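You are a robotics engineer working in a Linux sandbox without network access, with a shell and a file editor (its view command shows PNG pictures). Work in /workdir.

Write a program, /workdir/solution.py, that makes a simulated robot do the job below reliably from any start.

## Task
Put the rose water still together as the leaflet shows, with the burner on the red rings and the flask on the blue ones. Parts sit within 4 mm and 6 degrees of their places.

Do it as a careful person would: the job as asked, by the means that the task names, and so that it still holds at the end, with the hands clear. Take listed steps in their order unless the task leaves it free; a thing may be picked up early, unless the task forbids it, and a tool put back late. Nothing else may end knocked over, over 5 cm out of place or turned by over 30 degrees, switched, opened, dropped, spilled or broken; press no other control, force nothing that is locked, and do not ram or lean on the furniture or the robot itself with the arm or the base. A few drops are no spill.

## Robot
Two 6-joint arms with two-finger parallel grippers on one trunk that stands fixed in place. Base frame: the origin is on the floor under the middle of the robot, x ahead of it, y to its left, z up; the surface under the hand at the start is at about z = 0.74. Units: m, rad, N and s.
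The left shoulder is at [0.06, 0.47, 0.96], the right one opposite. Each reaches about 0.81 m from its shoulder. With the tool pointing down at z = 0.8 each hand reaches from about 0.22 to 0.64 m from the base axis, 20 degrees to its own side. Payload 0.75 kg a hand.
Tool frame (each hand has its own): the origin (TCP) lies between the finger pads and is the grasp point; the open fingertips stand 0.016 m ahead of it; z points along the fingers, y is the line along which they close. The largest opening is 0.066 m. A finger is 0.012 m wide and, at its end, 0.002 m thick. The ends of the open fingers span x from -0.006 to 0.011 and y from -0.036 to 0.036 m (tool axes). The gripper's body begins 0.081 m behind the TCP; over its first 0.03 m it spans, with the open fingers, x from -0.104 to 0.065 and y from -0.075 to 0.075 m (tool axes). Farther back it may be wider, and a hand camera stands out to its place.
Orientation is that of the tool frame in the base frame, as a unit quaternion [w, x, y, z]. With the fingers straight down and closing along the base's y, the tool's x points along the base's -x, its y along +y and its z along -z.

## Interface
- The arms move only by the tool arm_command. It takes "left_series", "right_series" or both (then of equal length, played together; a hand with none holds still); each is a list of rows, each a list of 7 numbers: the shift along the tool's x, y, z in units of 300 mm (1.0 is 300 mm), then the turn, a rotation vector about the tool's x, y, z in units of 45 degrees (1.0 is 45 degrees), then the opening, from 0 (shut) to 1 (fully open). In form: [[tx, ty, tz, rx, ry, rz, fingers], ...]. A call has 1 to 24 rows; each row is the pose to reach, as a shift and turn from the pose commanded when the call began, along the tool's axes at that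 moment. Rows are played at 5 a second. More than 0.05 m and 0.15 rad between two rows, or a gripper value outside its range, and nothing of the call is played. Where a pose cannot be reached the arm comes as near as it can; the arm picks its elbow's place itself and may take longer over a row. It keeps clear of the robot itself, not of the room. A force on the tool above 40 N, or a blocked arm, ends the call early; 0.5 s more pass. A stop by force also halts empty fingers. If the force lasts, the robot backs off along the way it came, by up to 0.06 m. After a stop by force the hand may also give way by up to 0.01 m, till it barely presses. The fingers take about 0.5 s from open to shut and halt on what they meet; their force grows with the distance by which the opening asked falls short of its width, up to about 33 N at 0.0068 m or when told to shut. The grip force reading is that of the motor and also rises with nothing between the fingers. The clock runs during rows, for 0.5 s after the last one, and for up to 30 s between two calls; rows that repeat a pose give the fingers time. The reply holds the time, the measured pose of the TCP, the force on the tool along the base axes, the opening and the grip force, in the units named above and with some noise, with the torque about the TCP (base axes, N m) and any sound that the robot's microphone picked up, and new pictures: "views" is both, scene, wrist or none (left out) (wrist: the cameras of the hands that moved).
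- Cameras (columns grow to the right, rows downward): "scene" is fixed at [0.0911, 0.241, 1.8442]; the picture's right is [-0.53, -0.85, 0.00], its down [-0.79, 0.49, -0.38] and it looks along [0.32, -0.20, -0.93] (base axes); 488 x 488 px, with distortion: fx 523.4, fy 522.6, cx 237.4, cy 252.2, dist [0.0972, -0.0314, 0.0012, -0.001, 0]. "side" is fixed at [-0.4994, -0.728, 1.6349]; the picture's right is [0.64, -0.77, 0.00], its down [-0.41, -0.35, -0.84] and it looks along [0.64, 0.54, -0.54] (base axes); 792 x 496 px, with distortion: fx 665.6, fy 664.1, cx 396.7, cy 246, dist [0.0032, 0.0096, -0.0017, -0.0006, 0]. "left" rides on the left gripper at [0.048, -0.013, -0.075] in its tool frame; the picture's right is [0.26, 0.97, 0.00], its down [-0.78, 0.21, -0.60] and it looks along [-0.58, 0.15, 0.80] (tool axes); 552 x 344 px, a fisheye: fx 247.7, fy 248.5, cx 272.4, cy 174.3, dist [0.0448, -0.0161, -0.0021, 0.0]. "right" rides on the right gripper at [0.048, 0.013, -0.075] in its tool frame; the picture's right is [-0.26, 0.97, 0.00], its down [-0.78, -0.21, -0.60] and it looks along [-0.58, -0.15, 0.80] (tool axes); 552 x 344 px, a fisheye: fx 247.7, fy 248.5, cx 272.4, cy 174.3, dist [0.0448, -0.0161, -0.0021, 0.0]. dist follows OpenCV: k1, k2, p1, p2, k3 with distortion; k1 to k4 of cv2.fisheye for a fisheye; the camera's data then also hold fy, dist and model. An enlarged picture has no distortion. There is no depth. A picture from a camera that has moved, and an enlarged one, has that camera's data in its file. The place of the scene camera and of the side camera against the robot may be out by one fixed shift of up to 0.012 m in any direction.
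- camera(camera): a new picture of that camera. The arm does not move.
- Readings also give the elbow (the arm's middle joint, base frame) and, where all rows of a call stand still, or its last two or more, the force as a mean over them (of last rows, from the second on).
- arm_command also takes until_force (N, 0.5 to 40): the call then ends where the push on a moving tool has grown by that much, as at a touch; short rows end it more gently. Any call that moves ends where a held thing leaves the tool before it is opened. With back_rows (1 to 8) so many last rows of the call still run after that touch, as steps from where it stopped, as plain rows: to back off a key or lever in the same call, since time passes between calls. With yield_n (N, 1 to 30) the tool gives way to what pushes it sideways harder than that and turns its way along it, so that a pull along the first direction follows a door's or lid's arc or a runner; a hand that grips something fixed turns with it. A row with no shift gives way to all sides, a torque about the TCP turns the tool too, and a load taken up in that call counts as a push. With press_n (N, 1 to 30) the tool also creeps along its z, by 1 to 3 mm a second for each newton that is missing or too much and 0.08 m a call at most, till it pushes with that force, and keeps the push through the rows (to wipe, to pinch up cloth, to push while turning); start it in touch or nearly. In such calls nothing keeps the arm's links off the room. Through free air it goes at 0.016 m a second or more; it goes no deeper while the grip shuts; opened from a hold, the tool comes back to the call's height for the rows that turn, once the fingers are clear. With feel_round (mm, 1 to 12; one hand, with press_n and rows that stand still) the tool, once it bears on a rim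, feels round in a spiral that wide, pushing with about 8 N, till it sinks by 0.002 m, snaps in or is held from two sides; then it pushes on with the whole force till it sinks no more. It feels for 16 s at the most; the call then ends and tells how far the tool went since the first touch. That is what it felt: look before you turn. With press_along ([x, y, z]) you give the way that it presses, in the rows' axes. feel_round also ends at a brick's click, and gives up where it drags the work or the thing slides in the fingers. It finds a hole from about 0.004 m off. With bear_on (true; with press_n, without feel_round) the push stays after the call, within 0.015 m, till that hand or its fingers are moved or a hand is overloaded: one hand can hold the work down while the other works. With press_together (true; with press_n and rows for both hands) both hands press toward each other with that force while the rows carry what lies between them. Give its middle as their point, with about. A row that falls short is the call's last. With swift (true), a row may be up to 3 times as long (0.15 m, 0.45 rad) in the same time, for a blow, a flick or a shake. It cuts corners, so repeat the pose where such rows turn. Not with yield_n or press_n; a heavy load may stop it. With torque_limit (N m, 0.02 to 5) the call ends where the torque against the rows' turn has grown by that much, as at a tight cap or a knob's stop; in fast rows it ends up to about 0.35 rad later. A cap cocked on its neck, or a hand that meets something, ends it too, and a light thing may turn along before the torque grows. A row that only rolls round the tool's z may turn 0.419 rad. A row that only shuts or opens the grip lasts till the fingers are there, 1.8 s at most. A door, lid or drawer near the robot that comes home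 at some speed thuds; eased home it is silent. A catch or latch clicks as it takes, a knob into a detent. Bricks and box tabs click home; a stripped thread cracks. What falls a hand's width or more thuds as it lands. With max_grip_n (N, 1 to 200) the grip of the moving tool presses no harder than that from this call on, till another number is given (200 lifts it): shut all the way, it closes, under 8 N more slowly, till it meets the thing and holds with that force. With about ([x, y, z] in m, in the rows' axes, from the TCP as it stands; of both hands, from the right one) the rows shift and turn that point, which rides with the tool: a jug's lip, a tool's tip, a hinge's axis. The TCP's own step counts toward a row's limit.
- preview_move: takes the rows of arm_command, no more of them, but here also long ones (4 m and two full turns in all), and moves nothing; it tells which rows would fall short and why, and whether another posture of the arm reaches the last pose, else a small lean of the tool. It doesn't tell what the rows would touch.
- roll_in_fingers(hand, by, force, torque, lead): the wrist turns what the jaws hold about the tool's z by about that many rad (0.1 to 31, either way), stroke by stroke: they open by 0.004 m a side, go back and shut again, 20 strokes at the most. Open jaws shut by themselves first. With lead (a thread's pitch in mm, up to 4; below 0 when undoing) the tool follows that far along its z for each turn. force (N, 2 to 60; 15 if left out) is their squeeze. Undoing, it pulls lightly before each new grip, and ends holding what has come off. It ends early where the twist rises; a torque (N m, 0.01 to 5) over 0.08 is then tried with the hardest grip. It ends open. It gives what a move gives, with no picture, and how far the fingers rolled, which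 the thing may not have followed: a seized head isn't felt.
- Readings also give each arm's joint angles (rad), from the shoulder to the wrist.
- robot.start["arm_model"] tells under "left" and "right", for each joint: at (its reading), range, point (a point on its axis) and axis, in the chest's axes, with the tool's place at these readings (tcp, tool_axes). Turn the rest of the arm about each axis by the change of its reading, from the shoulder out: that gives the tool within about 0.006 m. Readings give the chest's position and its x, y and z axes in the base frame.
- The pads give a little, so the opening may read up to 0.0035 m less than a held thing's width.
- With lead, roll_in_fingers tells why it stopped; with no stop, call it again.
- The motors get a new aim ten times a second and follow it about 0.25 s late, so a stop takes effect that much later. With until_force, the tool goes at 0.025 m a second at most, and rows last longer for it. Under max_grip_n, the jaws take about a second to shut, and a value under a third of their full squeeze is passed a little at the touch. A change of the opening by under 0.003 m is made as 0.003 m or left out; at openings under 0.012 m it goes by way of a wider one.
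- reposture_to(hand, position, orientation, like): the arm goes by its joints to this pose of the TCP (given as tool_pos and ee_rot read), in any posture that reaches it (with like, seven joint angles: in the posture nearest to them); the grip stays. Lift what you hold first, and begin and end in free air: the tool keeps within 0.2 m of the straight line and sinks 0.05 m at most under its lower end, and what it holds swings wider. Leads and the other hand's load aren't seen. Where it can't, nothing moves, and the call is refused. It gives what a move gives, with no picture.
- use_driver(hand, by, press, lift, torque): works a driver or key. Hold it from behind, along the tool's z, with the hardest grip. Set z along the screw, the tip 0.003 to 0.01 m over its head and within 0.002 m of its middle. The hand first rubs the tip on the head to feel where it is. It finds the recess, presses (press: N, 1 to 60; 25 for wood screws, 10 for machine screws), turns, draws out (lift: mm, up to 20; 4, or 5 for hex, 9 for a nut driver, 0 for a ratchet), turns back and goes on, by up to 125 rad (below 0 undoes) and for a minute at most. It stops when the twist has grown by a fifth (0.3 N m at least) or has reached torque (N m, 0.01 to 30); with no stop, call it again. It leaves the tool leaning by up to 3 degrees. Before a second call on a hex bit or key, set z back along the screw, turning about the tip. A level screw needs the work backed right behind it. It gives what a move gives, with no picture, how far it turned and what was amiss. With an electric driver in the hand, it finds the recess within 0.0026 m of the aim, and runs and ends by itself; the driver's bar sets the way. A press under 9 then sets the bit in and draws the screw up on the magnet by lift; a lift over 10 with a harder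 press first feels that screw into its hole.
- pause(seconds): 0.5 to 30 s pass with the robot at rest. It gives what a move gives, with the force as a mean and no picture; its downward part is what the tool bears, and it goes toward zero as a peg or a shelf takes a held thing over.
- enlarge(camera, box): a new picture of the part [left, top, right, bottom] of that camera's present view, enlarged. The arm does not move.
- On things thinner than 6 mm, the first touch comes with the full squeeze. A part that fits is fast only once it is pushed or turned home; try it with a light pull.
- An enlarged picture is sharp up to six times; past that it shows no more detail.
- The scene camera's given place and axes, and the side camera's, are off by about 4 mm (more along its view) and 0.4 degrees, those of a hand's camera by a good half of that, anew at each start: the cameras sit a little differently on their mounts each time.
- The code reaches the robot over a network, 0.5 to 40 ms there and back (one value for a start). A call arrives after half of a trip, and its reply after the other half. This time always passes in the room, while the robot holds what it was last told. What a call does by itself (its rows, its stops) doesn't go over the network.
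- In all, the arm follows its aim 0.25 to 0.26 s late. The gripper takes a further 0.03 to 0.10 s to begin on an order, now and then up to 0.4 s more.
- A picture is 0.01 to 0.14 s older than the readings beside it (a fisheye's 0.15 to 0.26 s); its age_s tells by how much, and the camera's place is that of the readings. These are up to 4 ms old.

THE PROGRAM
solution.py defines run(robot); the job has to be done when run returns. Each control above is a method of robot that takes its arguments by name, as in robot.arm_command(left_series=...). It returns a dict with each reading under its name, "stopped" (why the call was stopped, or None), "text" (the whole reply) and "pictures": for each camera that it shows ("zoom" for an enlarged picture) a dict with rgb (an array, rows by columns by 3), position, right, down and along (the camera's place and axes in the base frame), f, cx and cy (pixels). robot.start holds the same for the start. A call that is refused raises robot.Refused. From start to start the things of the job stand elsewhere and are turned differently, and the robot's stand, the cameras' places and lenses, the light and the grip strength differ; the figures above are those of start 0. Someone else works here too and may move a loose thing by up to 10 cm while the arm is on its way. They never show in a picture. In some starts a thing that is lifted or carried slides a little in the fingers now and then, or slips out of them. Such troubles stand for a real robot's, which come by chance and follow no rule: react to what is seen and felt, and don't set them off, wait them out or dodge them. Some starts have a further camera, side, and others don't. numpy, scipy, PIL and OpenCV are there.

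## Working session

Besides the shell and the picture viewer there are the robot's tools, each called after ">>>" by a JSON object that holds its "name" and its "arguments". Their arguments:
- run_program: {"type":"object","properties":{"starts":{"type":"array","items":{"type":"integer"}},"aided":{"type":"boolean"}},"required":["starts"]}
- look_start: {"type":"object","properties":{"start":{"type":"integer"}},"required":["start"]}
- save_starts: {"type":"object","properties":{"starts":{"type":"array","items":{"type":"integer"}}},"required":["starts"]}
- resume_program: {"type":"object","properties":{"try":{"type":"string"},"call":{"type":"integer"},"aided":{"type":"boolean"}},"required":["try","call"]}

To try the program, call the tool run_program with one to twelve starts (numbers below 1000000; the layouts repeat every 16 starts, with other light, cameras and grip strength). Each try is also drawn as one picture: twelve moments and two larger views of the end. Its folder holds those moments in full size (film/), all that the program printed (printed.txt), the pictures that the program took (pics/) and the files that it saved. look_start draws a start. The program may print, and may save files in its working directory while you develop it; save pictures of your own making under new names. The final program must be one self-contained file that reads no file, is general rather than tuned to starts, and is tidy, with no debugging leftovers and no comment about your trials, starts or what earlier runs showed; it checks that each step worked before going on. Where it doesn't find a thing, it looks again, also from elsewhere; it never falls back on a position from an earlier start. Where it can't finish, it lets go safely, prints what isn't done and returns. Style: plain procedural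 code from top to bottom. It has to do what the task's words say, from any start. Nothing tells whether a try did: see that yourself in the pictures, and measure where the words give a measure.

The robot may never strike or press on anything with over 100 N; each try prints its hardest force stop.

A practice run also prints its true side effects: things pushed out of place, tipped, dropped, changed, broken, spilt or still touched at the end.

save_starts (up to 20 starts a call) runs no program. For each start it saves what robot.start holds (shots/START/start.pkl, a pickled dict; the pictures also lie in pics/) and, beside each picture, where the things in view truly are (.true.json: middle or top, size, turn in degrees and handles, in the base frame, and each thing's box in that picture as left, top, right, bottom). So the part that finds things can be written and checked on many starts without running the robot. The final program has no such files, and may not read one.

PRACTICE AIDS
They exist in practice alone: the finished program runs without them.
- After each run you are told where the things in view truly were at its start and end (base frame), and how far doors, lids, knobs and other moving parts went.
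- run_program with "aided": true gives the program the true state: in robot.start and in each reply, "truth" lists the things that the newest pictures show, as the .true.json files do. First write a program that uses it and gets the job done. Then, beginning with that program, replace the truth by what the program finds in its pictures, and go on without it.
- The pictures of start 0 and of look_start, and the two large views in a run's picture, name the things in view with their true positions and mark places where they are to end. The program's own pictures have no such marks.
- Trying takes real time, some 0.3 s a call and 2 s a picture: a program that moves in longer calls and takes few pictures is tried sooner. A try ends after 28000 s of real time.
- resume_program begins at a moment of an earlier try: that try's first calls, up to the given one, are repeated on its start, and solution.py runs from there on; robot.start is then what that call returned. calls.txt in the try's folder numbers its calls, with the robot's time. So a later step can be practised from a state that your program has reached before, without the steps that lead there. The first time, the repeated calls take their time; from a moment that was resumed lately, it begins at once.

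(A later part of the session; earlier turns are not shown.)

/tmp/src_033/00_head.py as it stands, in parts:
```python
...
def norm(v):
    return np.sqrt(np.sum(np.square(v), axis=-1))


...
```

>>> {"name": "run_program", "arguments": {"starts": [208,209,210,211,212,213,214,215,216,217]}}

```text
start 208: the program ran to its end; ended at 708 s after 545 calls; force stops 0; side effects: none; picture: runs/033_start208/film.png
truly, at the start (base frame, m): still base middle [0.508, 0.036, 0.751], turned -95.0 degrees; spirit burner middle [0.321, 0.233, 0.767], turned -4.0 degrees; wick holder middle [0.47, 0.335, 0.765], turned -95.0 degrees; stove ring middle [0.313, 0.414, 0.783], turned -113.0 degrees; copper boiler middle [0.513, 0.41, 0.782], turned -90.0 degrees; brass column middle [0.413, 0.333, 0.776], turned -90.0 degrees; petal basket middle [0.428, 0.243, 0.777], turned -90.0 degrees; onion dome middle [0.571, 0.293, 0.779], turned -173.0 degrees; blue flask middle [0.443, -0.179, 0.775], turned 60.0 degrees; small funnel middle [0.362, -0.099, 0.757], turned -170.0 degrees; tripod middle [0.575, -0.382, 0.792], turned 119.0 degrees; cooling bucket middle [0.307, -0.023, 0.775], turned -171.0 degrees; cooling coil middle [0.402, -0.351, 0.801], turned -171.0 degrees; swan neck pipe middle [0.55, -0.219, 0.797], turned -90.0 degrees; thermometer middle [0.289, -0.384, 0.763], turned 165.0 degrees; boiler board middle [0.438, 0.338, 0.752], turned -90.0 degrees
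truly, at the end (base frame, m): still base middle [0.483, 0.029, 0.751], turned -85.0 degrees; spirit burner middle [0.477, 0.093, 0.773], turned 118.0 degrees; wick holder middle [0.477, 0.093, 0.793], turned -149.0 degrees; stove ring middle [0.477, 0.094, 0.789], turned -20.0 degrees; copper boiler middle [0.477, 0.094, 0.847], turned -124.0 degrees; brass column middle [0.476, 0.094, 0.896], turned -8.0 degrees; petal basket middle [0.475, 0.094, 0.909], turned -23.0 degrees; onion dome middle [0.476, 0.093, 0.943], turned 159.0 degrees; blue flask middle [0.489, -0.04, 0.781], turned 77.0 degrees; tripod middle [0.489, -0.041, 0.801], turned 155.0 degrees; cooling bucket middle [0.489, -0.041, 0.875], turned 162.0 degrees; cooling coil middle [0.489, -0.041, 0.884], turned 132.0 degrees; swan neck pipe middle [0.483, 0.026, 0.967], turned -84.0 degrees; thermometer middle [0.476, 0.093, 1.01], turned -51.0 degrees
The still is put together.

start 209: the program ran to its end; ended at 953 s after 623 calls; force stops 0; side effects: none; picture: runs/033_start209/film.png
truly, at the start (base frame, m): still base middle [0.437, 0.058, 0.751], turned -90.0 degrees; spirit burner middle [0.304, 0.273, 0.767], turned -81.0 degrees; wick holder middle [0.28, 0.47, 0.755], turned 53.0 degrees; stove ring middle [0.353, 0.445, 0.783], turned -95.0 degrees; copper boiler middle [0.544, 0.424, 0.782], turned 129.0 degrees; brass column middle [0.363, 0.349, 0.776], turned 116.0 degrees; petal basket middle [0.412, 0.264, 0.777], turned -95.0 degrees; onion dome middle [0.514, 0.285, 0.779], turned -95.0 degrees; blue flask middle [0.245, -0.183, 0.759], turned 82.0 degrees; small funnel middle [0.331, -0.103, 0.757], turned 112.0 degrees; tripod middle [0.503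, -0.354, 0.795], turned -90.0 degrees; cooling bucket middle [0.458, -0.153, 0.785], turned 123.0 degrees; cooling coil middle [0.39, -0.276, 0.801], turned 122.0 degrees; swan neck pipe middle [0.55, -0.219, 0.797], turned -90.0 degrees; thermometer middle [0.388, -0.39, 0.764], turned -140.0 degrees; boiler board middle [0.43, 0.358, 0.752], turned -95.0 degrees
truly, at the end (base frame, m): still base middle [0.437, 0.058, 0.751], turned -90.0 degrees; spirit burner middle [0.438, 0.121, 0.773], turned -93.0 degrees; wick holder middle [0.437, 0.121, 0.793], turned -129.0 degrees; stove ring middle [0.437, 0.123, 0.789], turned -19.0 degrees; copper boiler middle [0.437, 0.122, 0.847], turned 89.0 degrees; brass column middle [0.437, 0.121, 0.896], turned 90.0 degrees; petal basket middle [0.437, 0.12, 0.909], turned -103.0 degrees; onion dome middle [0.437, 0.121, 0.943], turned -117.0 degrees; blue flask middle [0.436, -0.011, 0.781], turned -18.0 degrees; small funnel middle [0.437, -0.011, 0.811], turned 176.0 degrees; tripod middle [0.437, -0.012, 0.801], turned -90.0 degrees; cooling bucket middle [0.436, -0.012, 0.875], turned 128.0 degrees; cooling coil middle [0.437, -0.012, 0.884], turned -177.0 degrees; swan neck pipe middle [0.437, 0.055, 0.967], turned -90.0 degrees; thermometer middle [0.438, 0.121, 1.01], turned 7.0 degrees
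Looking again, as the coil is not seen in the fingers.
The still is put together.

start 210: the program ran to its end; ended at 785 s after 532 calls; force stops 0; side effects: none; picture: runs/033_start210/film.png
truly, at the start (base frame, m): still base middle [0.451, -0.023, 0.751], turned -173.0 degrees; spirit burner middle [0.338, 0.235, 0.767], turned 25.0 degrees; wick holder middle [0.404, 0.487, 0.755], turned -137.0 degrees; stove ring middle [0.316, 0.463, 0.781], turned 74.0 degrees; copper boiler middle [0.545, 0.484, 0.781], turned 152.0 degrees; brass column middle [0.413, 0.333, 0.776], turned -90.0 degrees; petal basket middle [0.44, 0.255, 0.777], turned -179.0 degrees; onion dome middle [0.526, 0.307, 0.779], turned -166.0 degrees; blue flask middle [0.308, -0.162, 0.775], turned 18.0 degrees; small funnel middle [0.359, -0.242, 0.767], turned 47.0 degrees; tripod middle [0.5, -0.382, 0.795], turned 97.0 degrees; cooling bucket middle [0.443, -0.17, 0.785], turned -90.0 degrees; cooling coil middle [0.516, -0.248, 0.781], turned -78.0 degrees; swan neck pipe middle [0.55, -0.219, 0.797], turned -90.0 degrees; thermometer middle [0.308, -0.356, 0.764], turned 130.0 degrees; cooler board middle [0.438, -0.262, 0.771], turned -90.0 degrees
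truly, at the end (base frame, m): still base middle [0.451, -0.023, 0.751], turned -173.0 degrees; spirit burner middle [0.514, -0.015, 0.773], turned -67.0 degrees; wick holder middle [0.513, -0.015, 0.793], turned 93.0 degrees; stove ring middle [0.515, -0.016, 0.789], turned -103.0 degrees; copper boiler middle [0.515, -0.016, 0.847], turned 31.0 degrees; brass column middle [0.516, -0.016, 0.896], turned 149.0 degrees; petal basket middle [0.517, -0.016, 0.909], turned 85.0 degrees; onion dome middle [0.515, -0.015, 0.943], turned 105.0 degrees; blue flask middle [0.381, -0.03, 0.781], turned 26.0 degrees; small funnel middle [0.381, -0.031, 0.811], turned -37.0 degrees; tripod middle [0.383, -0.031, 0.801], turned -173.0 degrees; cooling bucket middle [0.382, -0.031, 0.875], turned -73.0 degrees; cooling coil middle [0.383, -0.032, 0.884], turned -142.0 degrees; swan neck pipe middle [0.449, -0.023, 0.967], turned -173.0 degrees; thermometer middle [0.515, -0.014, 1.01], turned -109.0 degrees
The still is put together.

start 211: the program ran to its end; ended at 764 s after 565 calls; force stops 0; side effects: none; picture: runs/033_start211/film.png
truly, at the start (base frame, m): still base middle [0.539, 0.043, 0.751], turned -91.0 degrees; spirit burner middle [0.384, 0.254, 0.767], turned -91.0 degrees; wick holder middle [0.329, 0.247, 0.755], turned -7.0 degrees; stove ring middle [0.402, 0.466, 0.783], turned -151.0 degrees; copper boiler middle [0.559, 0.477, 0.782], turned 140.0 degrees; brass column middle [0.574, 0.361, 0.776], turned 6.0 degrees; petal basket middle [0.462, 0.322, 0.777], turned -174.0 degrees; onion dome middle [0.579, 0.277, 0.779], turned -91.0 degrees; blue flask middle [0.361, -0.155, 0.775], turned -11.0 degrees; small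 funnel middle [0.335, -0.237, 0.757], turned 133.0 degrees; tripod middle [0.476, -0.278, 0.795], turned -10.0 degrees; cooling bucket middle [0.366, -0.058, 0.775], turned -148.0 degrees; cooling coil middle [0.384, -0.476, 0.771], turned 1.0 degrees; swan neck pipe middle [0.6, -0.219, 0.797], turned -90.0 degrees; thermometer middle [0.706, -0.313, 0.755], turned 33.0 degrees; cooler board middle [0.488, -0.262, 0.771], turned -90.0 degrees
truly, at the end (base frame, m): still base middle [0.462, 0.037, 0.751], turned -81.0 degrees; spirit burner middle [0.451, 0.1, 0.773], turned -100.0 degrees; wick holder middle [0.452, 0.1, 0.793], turned -12.0 degrees; stove ring middle [0.451, 0.101, 0.789], turned 168.0 degrees; copper boiler middle [0.45, 0.1, 0.847], turned 100.0 degrees; brass column middle [0.45, 0.1, 0.896], turned -21.0 degrees; petal basket middle [0.45, 0.1, 0.909], turned 174.0 degrees; onion dome middle [0.451, 0.1, 0.943], turned -117.0 degrees; blue flask middle [0.472, -0.032, 0.781], turned 72.0 degrees; small funnel middle [0.472, -0.033, 0.811], turned 178.0 degrees; tripod middle [0.473, -0.032, 0.801], turned 39.0 degrees; cooling bucket middle [0.472, -0.032, 0.875], turned -162.0 degrees; cooling coil middle [0.473, -0.032, 0.884], turned 117.0 degrees; swan neck pipe middle [0.462, 0.035, 0.967], turned -81.0 degrees; thermometer middle [0.451, 0.101, 1.01], turned 147.0 degrees
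The still is put together.

start 212: the program ran to its end; ended at 858 s after 615 calls; force stops 0; side effects: none; picture: runs/033_start212/film.png
truly, at the start (base frame, m): still base middle [0.426, 0.039, 0.751], turned 13.0 degrees; spirit burner middle [0.335, 0.234, 0.767], turned 145.0 degrees; wick holder middle [0.388, 0.48, 0.755], turned -79.0 degrees; stove ring middle [0.337, 0.414, 0.783], turned -92.0 degrees; copper boiler middle [0.533, 0.394, 0.782], turned 2.0 degrees; brass column middle [0.394, 0.327, 0.776], turned -92.0 degrees; petal basket middle [0.406, 0.236, 0.777], turned -92.0 degrees; onion dome middle [0.531, 0.254, 0.779], turned 98.0 degrees; blue flask middle [0.243, -0.147, 0.76], turned 96.0 degrees; small funnel middle [0.372, -0.228, 0.767], turned -96.0 degrees; tripod middle [0.508, -0.348, 0.795], turned -89.0 degrees; cooling bucket middle [0.407, -0.15, 0.785], turned 93.0 degrees; cooling coil middle [0.283, -0.378, 0.791], turned 176.0 degrees; swan neck pipe middle [0.553, -0.213, 0.797], turned -89.0 degrees; thermometer middle [0.41, -0.351, 0.764], turned -87.0 degrees; cooler board middle [0.442, -0.257, 0.771], turned -89.0 degrees
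truly, at the end (base frame, m): still base middle [0.41, 0.013, 0.751], turned 9.0 degrees; spirit burner middle [0.347, 0.003, 0.773], turned 117.0 degrees; stove ring middle [0.347, 0.004, 0.789], turned -154.0 degrees; copper boiler middle [0.346, 0.004, 0.847], turned -53.0 degrees; brass column middle [0.346, 0.004, 0.896], turned -131.0 degrees; petal basket middle [0.346, 0.003, 0.909], turned 157.0 degrees; onion dome middle [0.347, 0.003, 0.943], turned 59.0 degrees; blue flask middle [0.479, 0.023, 0.781], turned 127.0 degrees; small funnel middle [0.48, 0.023, 0.811], turned -177.0 degrees; tripod middle [0.48, 0.023, 0.801], turned -112.0 degrees; cooling bucket middle [0.479, 0.022, 0.875], turned 42.0 degrees; cooling coil middle [0.479, 0.023, 0.884], turned 108.0 degrees; swan neck pipe middle [0.414, 0.013, 0.967], turned 9.0 degrees; thermometer middle [0.348, 0.003, 1.01], turned -150.0 degrees
The still is put together.

start 213: the program ran to its end; ended at 981 s after 656 calls; force stops 0; side effects: none; picture: runs/033_start213/film.png
truly, at the start (base frame, m): still base middle [0.467, 0.031, 0.751], turned -95.0 degrees; spirit burner middle [0.27, 0.263, 0.764], turned -110.0 degrees; wick holder middle [0.584, 0.386, 0.75], turned 91.0 degrees; stove ring middle [0.361, 0.452, 0.783], turned 80.0 degrees; copper boiler middle [0.571, 0.481, 0.779], turned 35.0 degrees; brass column middle [0.414, 0.337, 0.776], turned 7.0 degrees; petal basket middle [0.419, 0.262, 0.777], turned -85.0 degrees; onion dome middle [0.502, 0.35, 0.779], turned 44.0 degrees; blue flask middle [0.333, -0.102, 0.768], turned 73.0 degrees; small funnel middle [0.318, -0.223, 0.768], turned 27.0 degrees; tripod middle [0.433, -0.37,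 0.795], turned -95.0 degrees; cooling bucket middle [0.409, -0.23, 0.785], turned -149.0 degrees; cooling coil middle [0.349, -0.479, 0.771], turned -178.0 degrees; swan neck pipe middle [0.531, -0.235, 0.797], turned -93.0 degrees; thermometer middle [0.284, -0.282, 0.764], turned -160.0 degrees; cooler board middle [0.417, -0.272, 0.771], turned -93.0 degrees
truly, at the end (base frame, m): still base middle [0.467, 0.031, 0.751], turned -95.0 degrees; spirit burner middle [0.472, 0.095, 0.773], turned 83.0 degrees; wick holder middle [0.473, 0.095, 0.793], turned 4.0 degrees; stove ring middle [0.472, 0.095, 0.789], turned 165.0 degrees; copper boiler middle [0.472, 0.094, 0.847], turned 21.0 degrees; brass column middle [0.473, 0.094, 0.896], turned 3.0 degrees; petal basket middle [0.473, 0.094, 0.909], turned -178.0 degrees; onion dome middle [0.473, 0.094, 0.943], turned 17.0 degrees; blue flask middle [0.462, -0.038, 0.781], turned 50.0 degrees; small funnel middle [0.462, -0.038, 0.811], turned -81.0 degrees; tripod middle [0.461, -0.039, 0.801], turned -94.0 degrees; cooling bucket middle [0.46, -0.039, 0.875], turned -162.0 degrees; cooling coil middle [0.46, -0.039, 0.884], turned 8.0 degrees; swan neck pipe middle [0.466, 0.028, 0.967], turned -95.0 degrees; thermometer middle [0.473, 0.094, 1.01], turned -3.0 degrees
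Looking again, as the wick is not seen in the fingers.
Looking again, as stopped in row 7 (left hand): the held thing left the tool; the commanded pose is now the measured one.
The still is put together.

start 214: the program ran to its end; ended at 641 s after 496 calls; force stops 0; side effects: none; picture: runs/033_start214/film.png
truly, at the start (base frame, m): still base middle [0.398, 0.043, 0.751], turned 173.0 degrees; spirit burner middle [0.326, 0.252, 0.767], turned -90.0 degrees; wick holder middle [0.338, 0.353, 0.765], turned 92.0 degrees; stove ring middle [0.384, 0.465, 0.783], turned 93.0 degrees; copper boiler middle [0.588, 0.39, 0.78], turned 31.0 degrees; brass column middle [0.399, 0.359, 0.776], turned 13.0 degrees; petal basket middle [0.443, 0.28, 0.777], turned 164.0 degrees; onion dome middle [0.525, 0.262, 0.779], turned -77.0 degrees; blue flask middle [0.357, -0.161, 0.775], turned -127.0 degrees; small funnel middle [0.337, -0.084, 0.757], turned -41.0 degrees; tripod middle [0.498, -0.378, 0.795], turned 127.0 degrees; cooling bucket middle [0.443, -0.17, 0.785], turned -90.0 degrees; cooling coil middle [0.37, -0.343, 0.801], turned 108.0 degrees; swan neck pipe middle [0.55, -0.219, 0.797], turned -90.0 degrees; thermometer middle [0.284, -0.311, 0.754], turned 175.0 degrees; boiler board middle [0.43, 0.345, 0.752], turned -90.0 degrees
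truly, at the end (base frame, m): still base middle [0.398, 0.043, 0.751], turned 173.0 degrees; spirit burner middle [0.461, 0.034, 0.773], turned 13.0 degrees; wick holder middle [0.461, 0.034, 0.793], turned 13.0 degrees; stove ring middle [0.461, 0.035, 0.789], turned -65.0 degrees; copper boiler middle [0.461, 0.035, 0.847], turned -14.0 degrees; brass column middle [0.461, 0.035, 0.896], turned -112.0 degrees; petal basket middle [0.461, 0.035, 0.909], turned 62.0 degrees; onion dome middle [0.461, 0.035, 0.943], turned -141.0 degrees; blue flask middle [0.328, 0.051, 0.781], turned -32.0 degrees; small funnel middle [0.329, 0.052, 0.811], turned -52.0 degrees; tripod middle [0.329, 0.051, 0.801], turned 173.0 degrees; cooling bucket middle [0.33, 0.052, 0.875], turned -65.0 degrees; cooling coil middle [0.329, 0.052, 0.884], turned 56.0 degrees; swan neck pipe middle [0.396, 0.043, 0.967], turned 173.0 degrees; thermometer middle [0.463, 0.034, 1.01], turned 99.0 degrees
The still is put together.

start 215: the program ran to its end; ended at 819 s after 615 calls; force stops 0; side effects: none; picture: runs/033_start215/film.png
truly, at the start (base frame, m): still base middle [0.487, 0.091, 0.751], turned -69.0 degrees; spirit burner middle [0.471, 0.47, 0.767], turned -104.0 degrees; wick holder middle [0.305, 0.433, 0.765], turned 121.0 degrees; stove ring middle [0.352, 0.536, 0.781], turned 124.0 degrees; copper boiler middle [0.581, 0.468, 0.782], turned 79.0 degrees; brass column middle [0.397, 0.388, 0.776], turned -30.0 degrees; petal basket middle [0.428, 0.293, 0.777], turned -90.0 degrees; onion dome middle [0.508, 0.332, 0.779], turned 35.0 degrees; blue flask middle [0.366, -0.116, 0.775], turned -36.0 degrees; small funnel middle [0.288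, 0.014, 0.757], turned -150.0 degrees; tripod middle [0.541, -0.33, 0.795], turned 91.0 degrees; cooling bucket middle [0.443, -0.12, 0.785], turned -90.0 degrees; cooling coil middle [0.367, -0.345, 0.801], turned -18.0 degrees; swan neck pipe middle [0.55, -0.169, 0.797], turned -90.0 degrees; thermometer middle [0.502, -0.208, 0.764], turned -39.0 degrees; cooler board middle [0.438, -0.212, 0.771], turned -90.0 degrees
truly, at the end (base frame, m): still base middle [0.446, 0.078, 0.751], turned -54.0 degrees; spirit burner middle [0.409, 0.13, 0.773], turned -152.0 degrees; wick holder middle [0.408, 0.13, 0.793], turned 91.0 degrees; stove ring middle [0.409, 0.13, 0.789], turned 132.0 degrees; copper boiler middle [0.408, 0.13, 0.847], turned 35.0 degrees; brass column middle [0.409, 0.13, 0.896], turned -56.0 degrees; petal basket middle [0.409, 0.13, 0.909], turned -113.0 degrees; onion dome middle [0.409, 0.13, 0.943], turned 18.0 degrees; blue flask middle [0.487, 0.022, 0.781], turned 24.0 degrees; small funnel middle [0.487, 0.022, 0.811], turned -78.0 degrees; tripod middle [0.487, 0.021, 0.801], turned 67.0 degrees; cooling bucket middle [0.487, 0.02, 0.875], turned -40.0 degrees; cooling coil middle [0.488, 0.02, 0.884], turned -76.0 degrees; swan neck pipe middle [0.448, 0.075, 0.967], turned -54.0 degrees; thermometer middle [0.409, 0.129, 1.01], turned 43.0 degrees
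The still is put together.

start 216: the program ran to its end; ended at 766 s after 551 calls; force stops 0; side effects: none; picture: runs/033_start216/film.png
truly, at the start (base frame, m): still base middle [0.478, 0.051, 0.751], turned -90.0 degrees; spirit burner middle [0.312, 0.237, 0.767], turned 18.0 degrees; wick holder middle [0.437, 0.445, 0.765], turned -115.0 degrees; stove ring middle [0.36, 0.493, 0.78], turned 106.0 degrees; copper boiler middle [0.579, 0.424, 0.782], turned 64.0 degrees; brass column middle [0.385, 0.349, 0.776], turned 100.0 degrees; petal basket middle [0.422, 0.245, 0.777], turned -91.0 degrees; onion dome middle [0.502, 0.295, 0.779], turned -56.0 degrees; blue flask middle [0.384, -0.133, 0.775], turned -22.0 degrees; small funnel middle [0.314, -0.104, 0.757], turned -177.0 degrees; tripod middle [0.328, -0.252, 0.795], turned 57.0 degrees; cooling bucket middle [0.48, -0.17, 0.785], turned -81.0 degrees; cooling coil middle [0.483, -0.351, 0.801], turned 61.0 degrees; swan neck pipe middle [0.55, -0.219, 0.797], turned -90.0 degrees; thermometer middle [0.298, -0.353, 0.764], turned 58.0 degrees; boiler board middle [0.433, 0.34, 0.752], turned -91.0 degrees
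truly, at the end (base frame, m): still base middle [0.478, 0.051, 0.751], turned -90.0 degrees; spirit burner middle [0.48, 0.115, 0.773], turned -101.0 degrees; wick holder middle [0.479, 0.115, 0.793], turned 115.0 degrees; stove ring middle [0.478, 0.116, 0.789], turned -4.0 degrees; copper boiler middle [0.478, 0.115, 0.847], turned 66.0 degrees; brass column middle [0.477, 0.115, 0.896], turned -34.0 degrees; petal basket middle [0.478, 0.115, 0.909], turned -110.0 degrees; onion dome middle [0.478, 0.116, 0.943], turned -76.0 degrees; blue flask middle [0.477, -0.018, 0.781], turned 38.0 degrees; tripod middle [0.478, -0.019, 0.801], turned 149.0 degrees; cooling bucket middle [0.478, -0.018, 0.875], turned -63.0 degrees; cooling coil middle [0.478, -0.018, 0.884], turned 173.0 degrees; swan neck pipe middle [0.478, 0.049, 0.967], turned -90.0 degrees; thermometer middle [0.478, 0.117, 1.01], turned -167.0 degrees
Looking again, as stopped in row 7 (left hand): the held thing left the tool; the commanded pose is now the measured one.
The still is put together.

start 217: the program ran to its end; ended at 682 s after 501 calls; force stops 0; side effects: none; picture: runs/033_start217/film.png
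truly, at the start (base frame, m): still base middle [0.39, 0.077, 0.751], turned -162.0 degrees; spirit burner middle [0.28, 0.312, 0.763], turned -62.0 degrees; wick holder middle [0.433, 0.401, 0.765], turned 43.0 degrees; stove ring middle [0.349, 0.45, 0.783], turned -171.0 degrees; copper boiler middle [0.563, 0.4, 0.782], turned 134.0 degrees; brass column middle [0.417, 0.334, 0.776], turned -91.0 degrees; petal basket middle [0.431, 0.244, 0.777], turned -91.0 degrees; onion dome middle [0.548, 0.239, 0.779], turned -127.0 degrees; blue flask middle [0.292, -0.074, 0.76], turned 176.0 degrees; small funnel middle [0.317, -0.179, 0.767], turned 107.0 degrees; tripod middle [0.413, -0.384, 0.795], turned -169.0 degrees; cooling bucket middle [0.427, -0.17, 0.785], turned -93.0 degrees; cooling coil middle [0.293, -0.463, 0.771], turned -3.0 degrees; swan neck pipe middle [0.532, -0.224, 0.797], turned -93.0 degrees; thermometer middle [0.474, -0.297, 0.764], turned -100.0 degrees; boiler board middle [0.442, 0.339, 0.752], turned -91.0 degrees
truly, at the end (base frame, m): still base middle [0.39, 0.077, 0.751], turned -162.0 degrees; spirit burner middle [0.451, 0.098, 0.773], turned 73.0 degrees; wick holder middle [0.452, 0.097, 0.793], turned -85.0 degrees; stove ring middle [0.451, 0.099, 0.789], turned -98.0 degrees; copper boiler middle [0.451, 0.099, 0.847], turned 109.0 degrees; brass column middle [0.451, 0.099, 0.896], turned -119.0 degrees; petal basket middle [0.451, 0.099, 0.909], turned -97.0 degrees; onion dome middle [0.451, 0.099, 0.943], turned -151.0 degrees; blue flask middle [0.324, 0.056, 0.781], turned -116.0 degrees; small funnel middle [0.325, 0.056, 0.811], turned -128.0 degrees; tripod middle [0.324, 0.055, 0.801], turned -162.0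 degrees; cooling bucket middle [0.325, 0.055, 0.875], turned -57.0 degrees; cooling coil middle [0.325, 0.055, 0.884], turned 131.0 degrees; swan neck pipe middle [0.389, 0.077, 0.967], turned -161.0 degrees; thermometer middle [0.452, 0.098, 1.01], turned 10.0 degrees; cooler board middle [0.418, -0.262, 0.771], turned -93.0 degrees
The still is put together.
```

```bash
cd /workdir; cp solution.py /tmp/solution_033.py; cp solution.py dev/solution_033.py; ls runs/033_start208 runs/033_start208/film; ls runs/033_start208/pics | tail -4; ls runs/033_start208/pics | wc -l; cat dev/fin.py
```

```text
runs/033_start208:
calls.txt
film
film.png
pics
printed.txt
solution.py

runs/033_start208/film:
00_0s.png
01_56s.png
02_86s.png
03_112s.png
04_147s.png
05_190s.png
06_249s.png
07_310s.png
08_390s.png
09_483s.png
10_602s.png
11_708s.png
581_zoom.json
581_zoom.png
582_zoom.json
582_zoom.png
550
from sn import *
print(' '*12,' '.join('%4s'%k[:4] for k in STEPS))
for r in sys.argv[1:]:
  for d in sorted(glob.glob('runs/%s_*'%r)):
    T=snaps(d)[-1]['truth']; b=T['base']; R=about(2,b['yaw']*DEG); o=b['centre']+R@[.003,0,0]
    e={k:(T[k]['centre']-o-R@place_of(k))@R*1e3 for k in STEPS}
    print('%12s'%d[5:],' '.join('%4.1f'%min(99,norm(e[k][:2])) for k in STEPS),'| tilt',' '.join('%d'%T[k]['tilt'] for k in STEPS),e['thermometer'][:2].round(1))
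```

View /workdir/runs/033_start208/film.png

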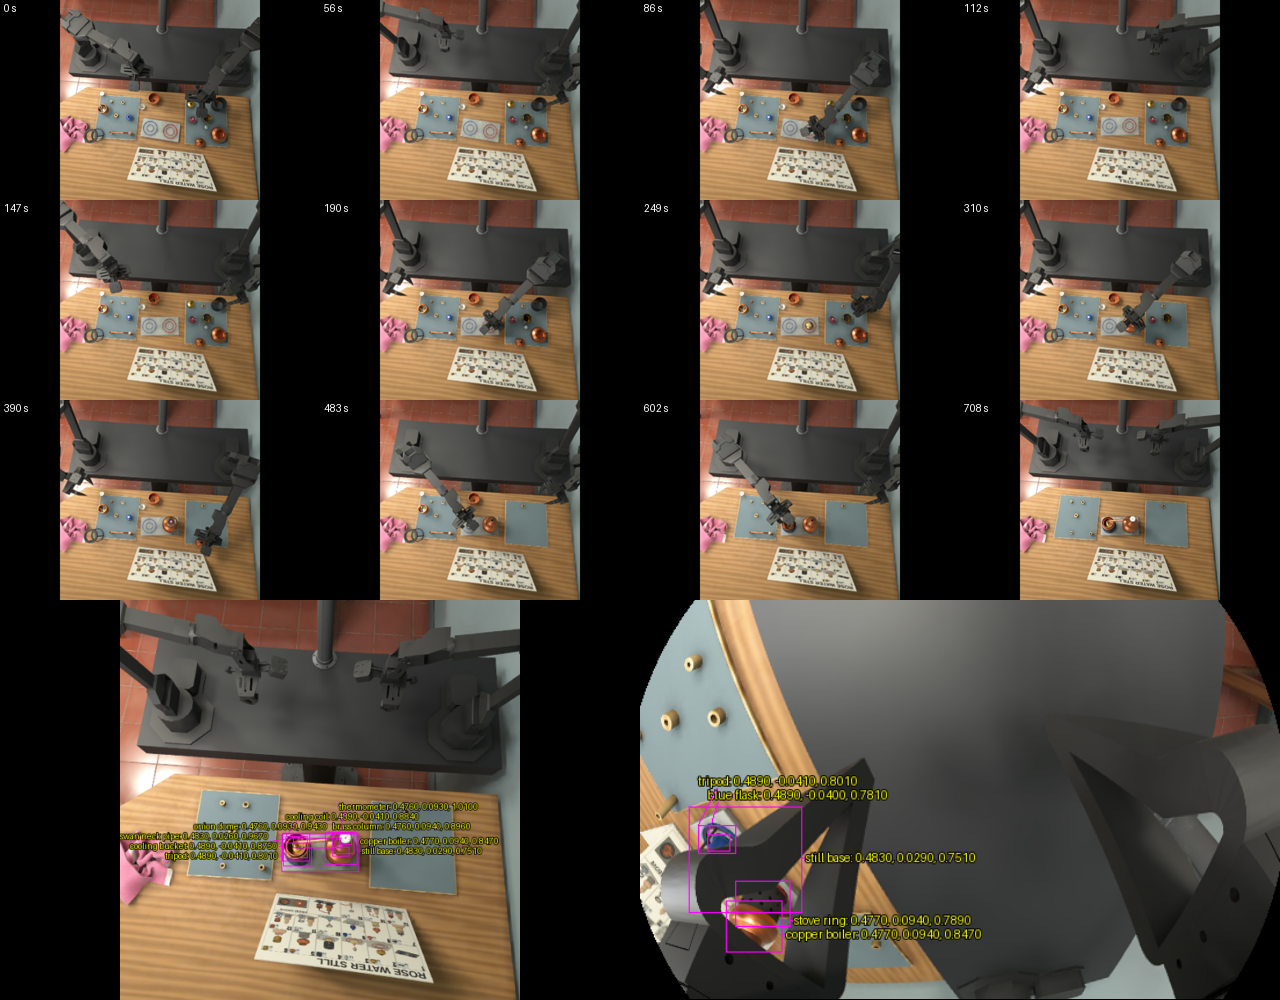

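```bash
cd /workdir && cat > dev/t56.py <<'EOF'
import glob,os,cv2,sys,numpy as np
def pics(d): return sorted(glob.glob(d+'/pics/*_zoom.png'),key=lambda f:int(os.path.basename(f).split('_')[0]))
ims=[]
for a in sys.argv[3:]:
    r,s,k=a.split(':'); P=pics('runs/%s_start%s'%(r,s))
    for i in k.split(','):
        f=P[int(i)]; im=cv2.resize(cv2.imread(f),(int(sys.argv[2]),)*2,interpolation=cv2.INTER_AREA)[::-1,::-1].copy()
        cv2.putText(im,'%s %s'%(s,os.path.basename(f)[:-9]),(3,14),0,.5,(0,255,255)); ims.append(im)
c=int(sys.argv[1]); ims+=[ims[0]*0]*(-len(ims)%c)
cv2.imwrite('v/b.png',np.vstack([np.hstack(ims[i:i+c]) for i in range(0,len(ims),c)]))
EOF
python dev/t56.py 6 250 033:208:-6,-5,-3 033:216:-6,-5,-3 033:212:56,58,60,62,64,66,68,70,72,74,76,78
```

```text
(no output)
```

View /workdir/v/b.png

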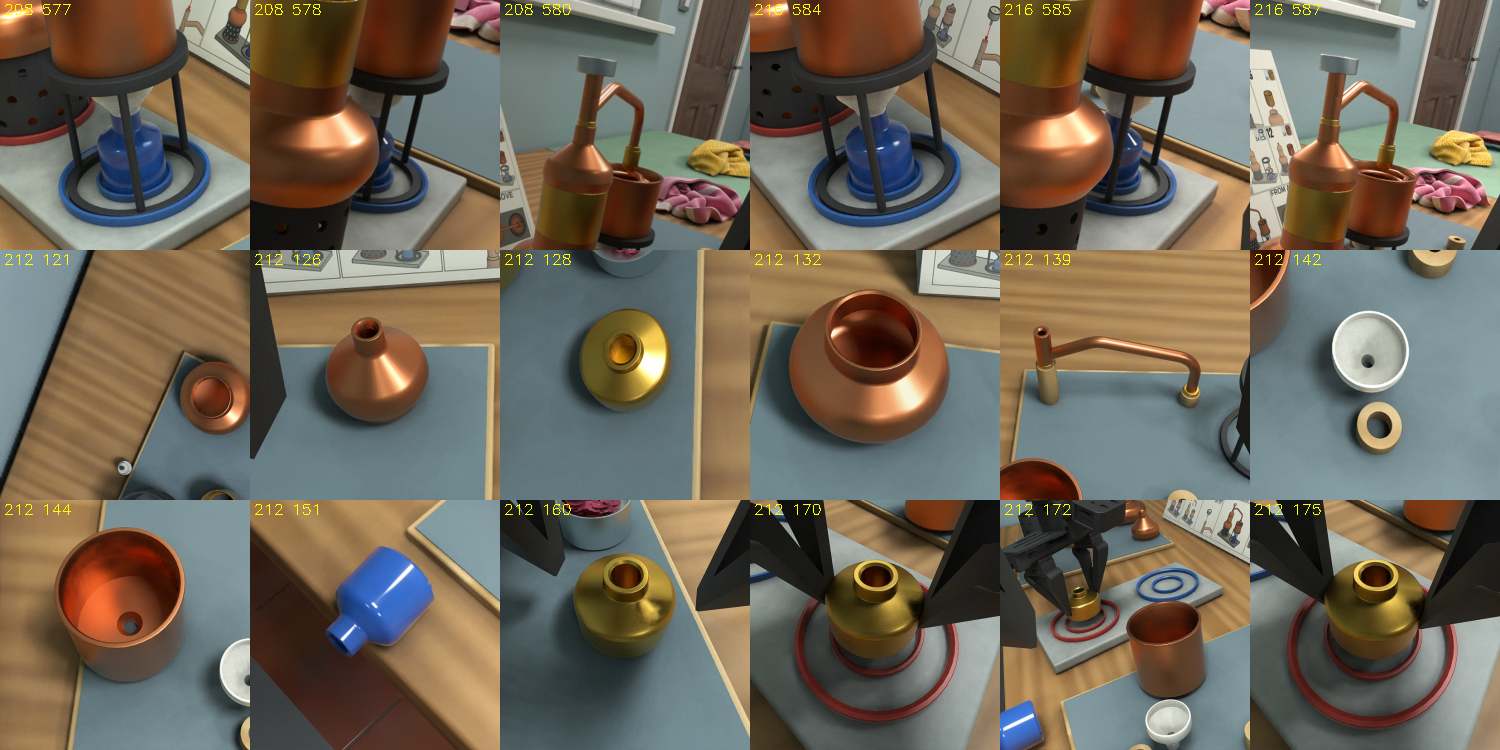

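```bash
cd /workdir && python dev/t56.py 6 250 033:212:96,98,104,108,110,116 && cat > dev/fin2.py <<'EOF'
import numpy as np
R={208:(-85,"483 29;477 93;477 93;477 94;477 94;476 94;475 94;476 93;489 -40;-;489 -41;489 -41;489 -41;483 26;476 93"),
209:(-90,"437 58;438 121;437 121;437 123;437 122;437 121;437 120;437 121;436 -11;437 -11;437 -12;436 -12;437 -12;437 55;438 121"),
210:(-173,"451 -23;514 -15;513 -15;515 -16;515 -16;516 -16;517 -16;515 -15;381 -30;381 -31;383 -31;382 -31;383 -32;449 -23;515 -14"),
211:(-81,"462 37;451 100;452 100;451 101;450 100;450 100;450 100;451 100;472 -32;472 -33;473 -32;472 -32;473 -32;462 35;451 101"),
212:(9,"410 13;347 3;-;347 4;346 4;346 4;346 3;347 3;479 23;480 23;480 23;479 22;479 23;414 13;348 3"),
213:(-95,"467 31;472 95;473 95;472 95;472 94;473 94;473 94;473 94;462 -38;462 -38;461 -39;460 -39;460 -39;466 28;473 94"),
214:(173,"398 43;461 34;461 34;461 35;461 35;461 35;461 35;461 35;328 51;329 52;329 51;330 52;329 52;396 43;463 34"),
215:(-54,"446 78;409 130;408 130;409 130;408 130;409 130;409 130;409 130;487 22;487 22;487 21;487 20;488 20;448 75;409 129"),
216:(-90,"478 51;480 115;479 115;478 116;478 115;477 115;478 115;478 116;477 -18;-;478 -19;478 -18;478 -18;478 49;478 117"),
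217:(-162,"390 77;451 98;452 97;451 99;451 99;451 99;451 99;451 99;324 56;325 56;324 55;325 55;325 55;389 77;452 98")}
X=[-64]*7+[70]*5+[3,-64]
for s,(a,t) in R.items():
    p=t.split(';'); b=np.array(p[0].split(),float); d=np.array([np.cos(np.radians(a)),np.sin(np.radians(a))])
    print(s,' '.join('  - ' if q=='-' else '%4.1f'%np.linalg.norm(np.array(q.split(),float)-b-x*d) for q,x in zip(p[1:],X)))
EOF
python dev/fin2.py
```

```text
208  0.5  0.5  1.3  1.3  1.9  2.7  1.4  0.7   -   0.3  0.3  0.3  0.3  1.4
209  1.4  1.0  1.0  0.0  1.0  2.0  1.0  1.4  1.0  0.0  1.0  0.0  0.0  1.4
210  0.6  1.5  0.9  0.9  1.7  2.6  0.5  1.6  0.7  1.6  0.7  1.6  1.0  1.3
211  1.0  0.2  1.3  2.0  2.0  2.0  1.0  1.0  1.3  0.1  1.0  0.1  1.1  1.3
212  0.2   -   1.0  1.3  1.3  0.8  0.2  1.0  1.3  1.3  2.0  1.0  1.1  1.2
213  0.6  0.5  0.6  1.0  0.9  0.9  0.9  1.3  1.3  0.3  0.9  0.9  0.7  0.9
214  1.3  1.3  0.6  0.6  0.6  0.6  0.6  0.7  0.7  0.7  1.6  0.7  1.0  1.9
215  0.7  0.4  0.7  0.4  0.7  0.7  0.7  0.6  0.6  0.4  1.4  1.6  0.6  1.0
216  2.0  1.0  1.0  0.0  1.0  0.0  1.0  1.4   -   0.0  1.0  1.0  1.0  2.0
217  1.2  1.2  2.2  2.2  2.2  2.2  2.2  0.9  1.7  0.7  1.6  1.6  2.1  1.7
```

View /workdir/v/b.png

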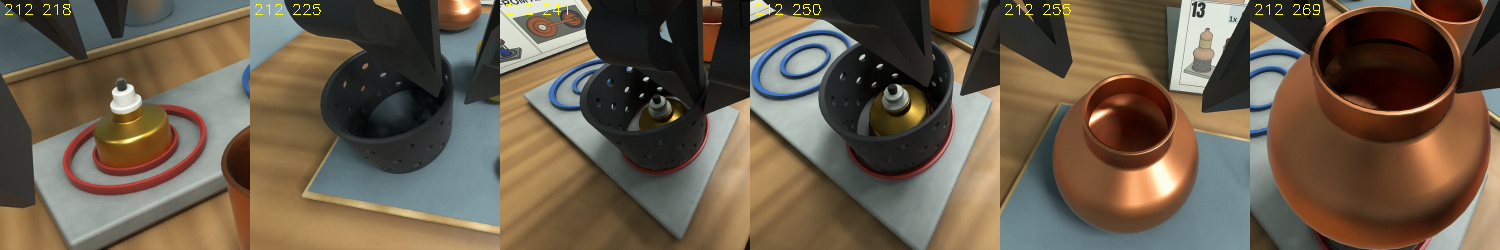

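```bash
cd /workdir; python -c "print([s%16 for s in (5002,70003,810004,999009)])"
```

```text
[10, 3, 4, 1]
```

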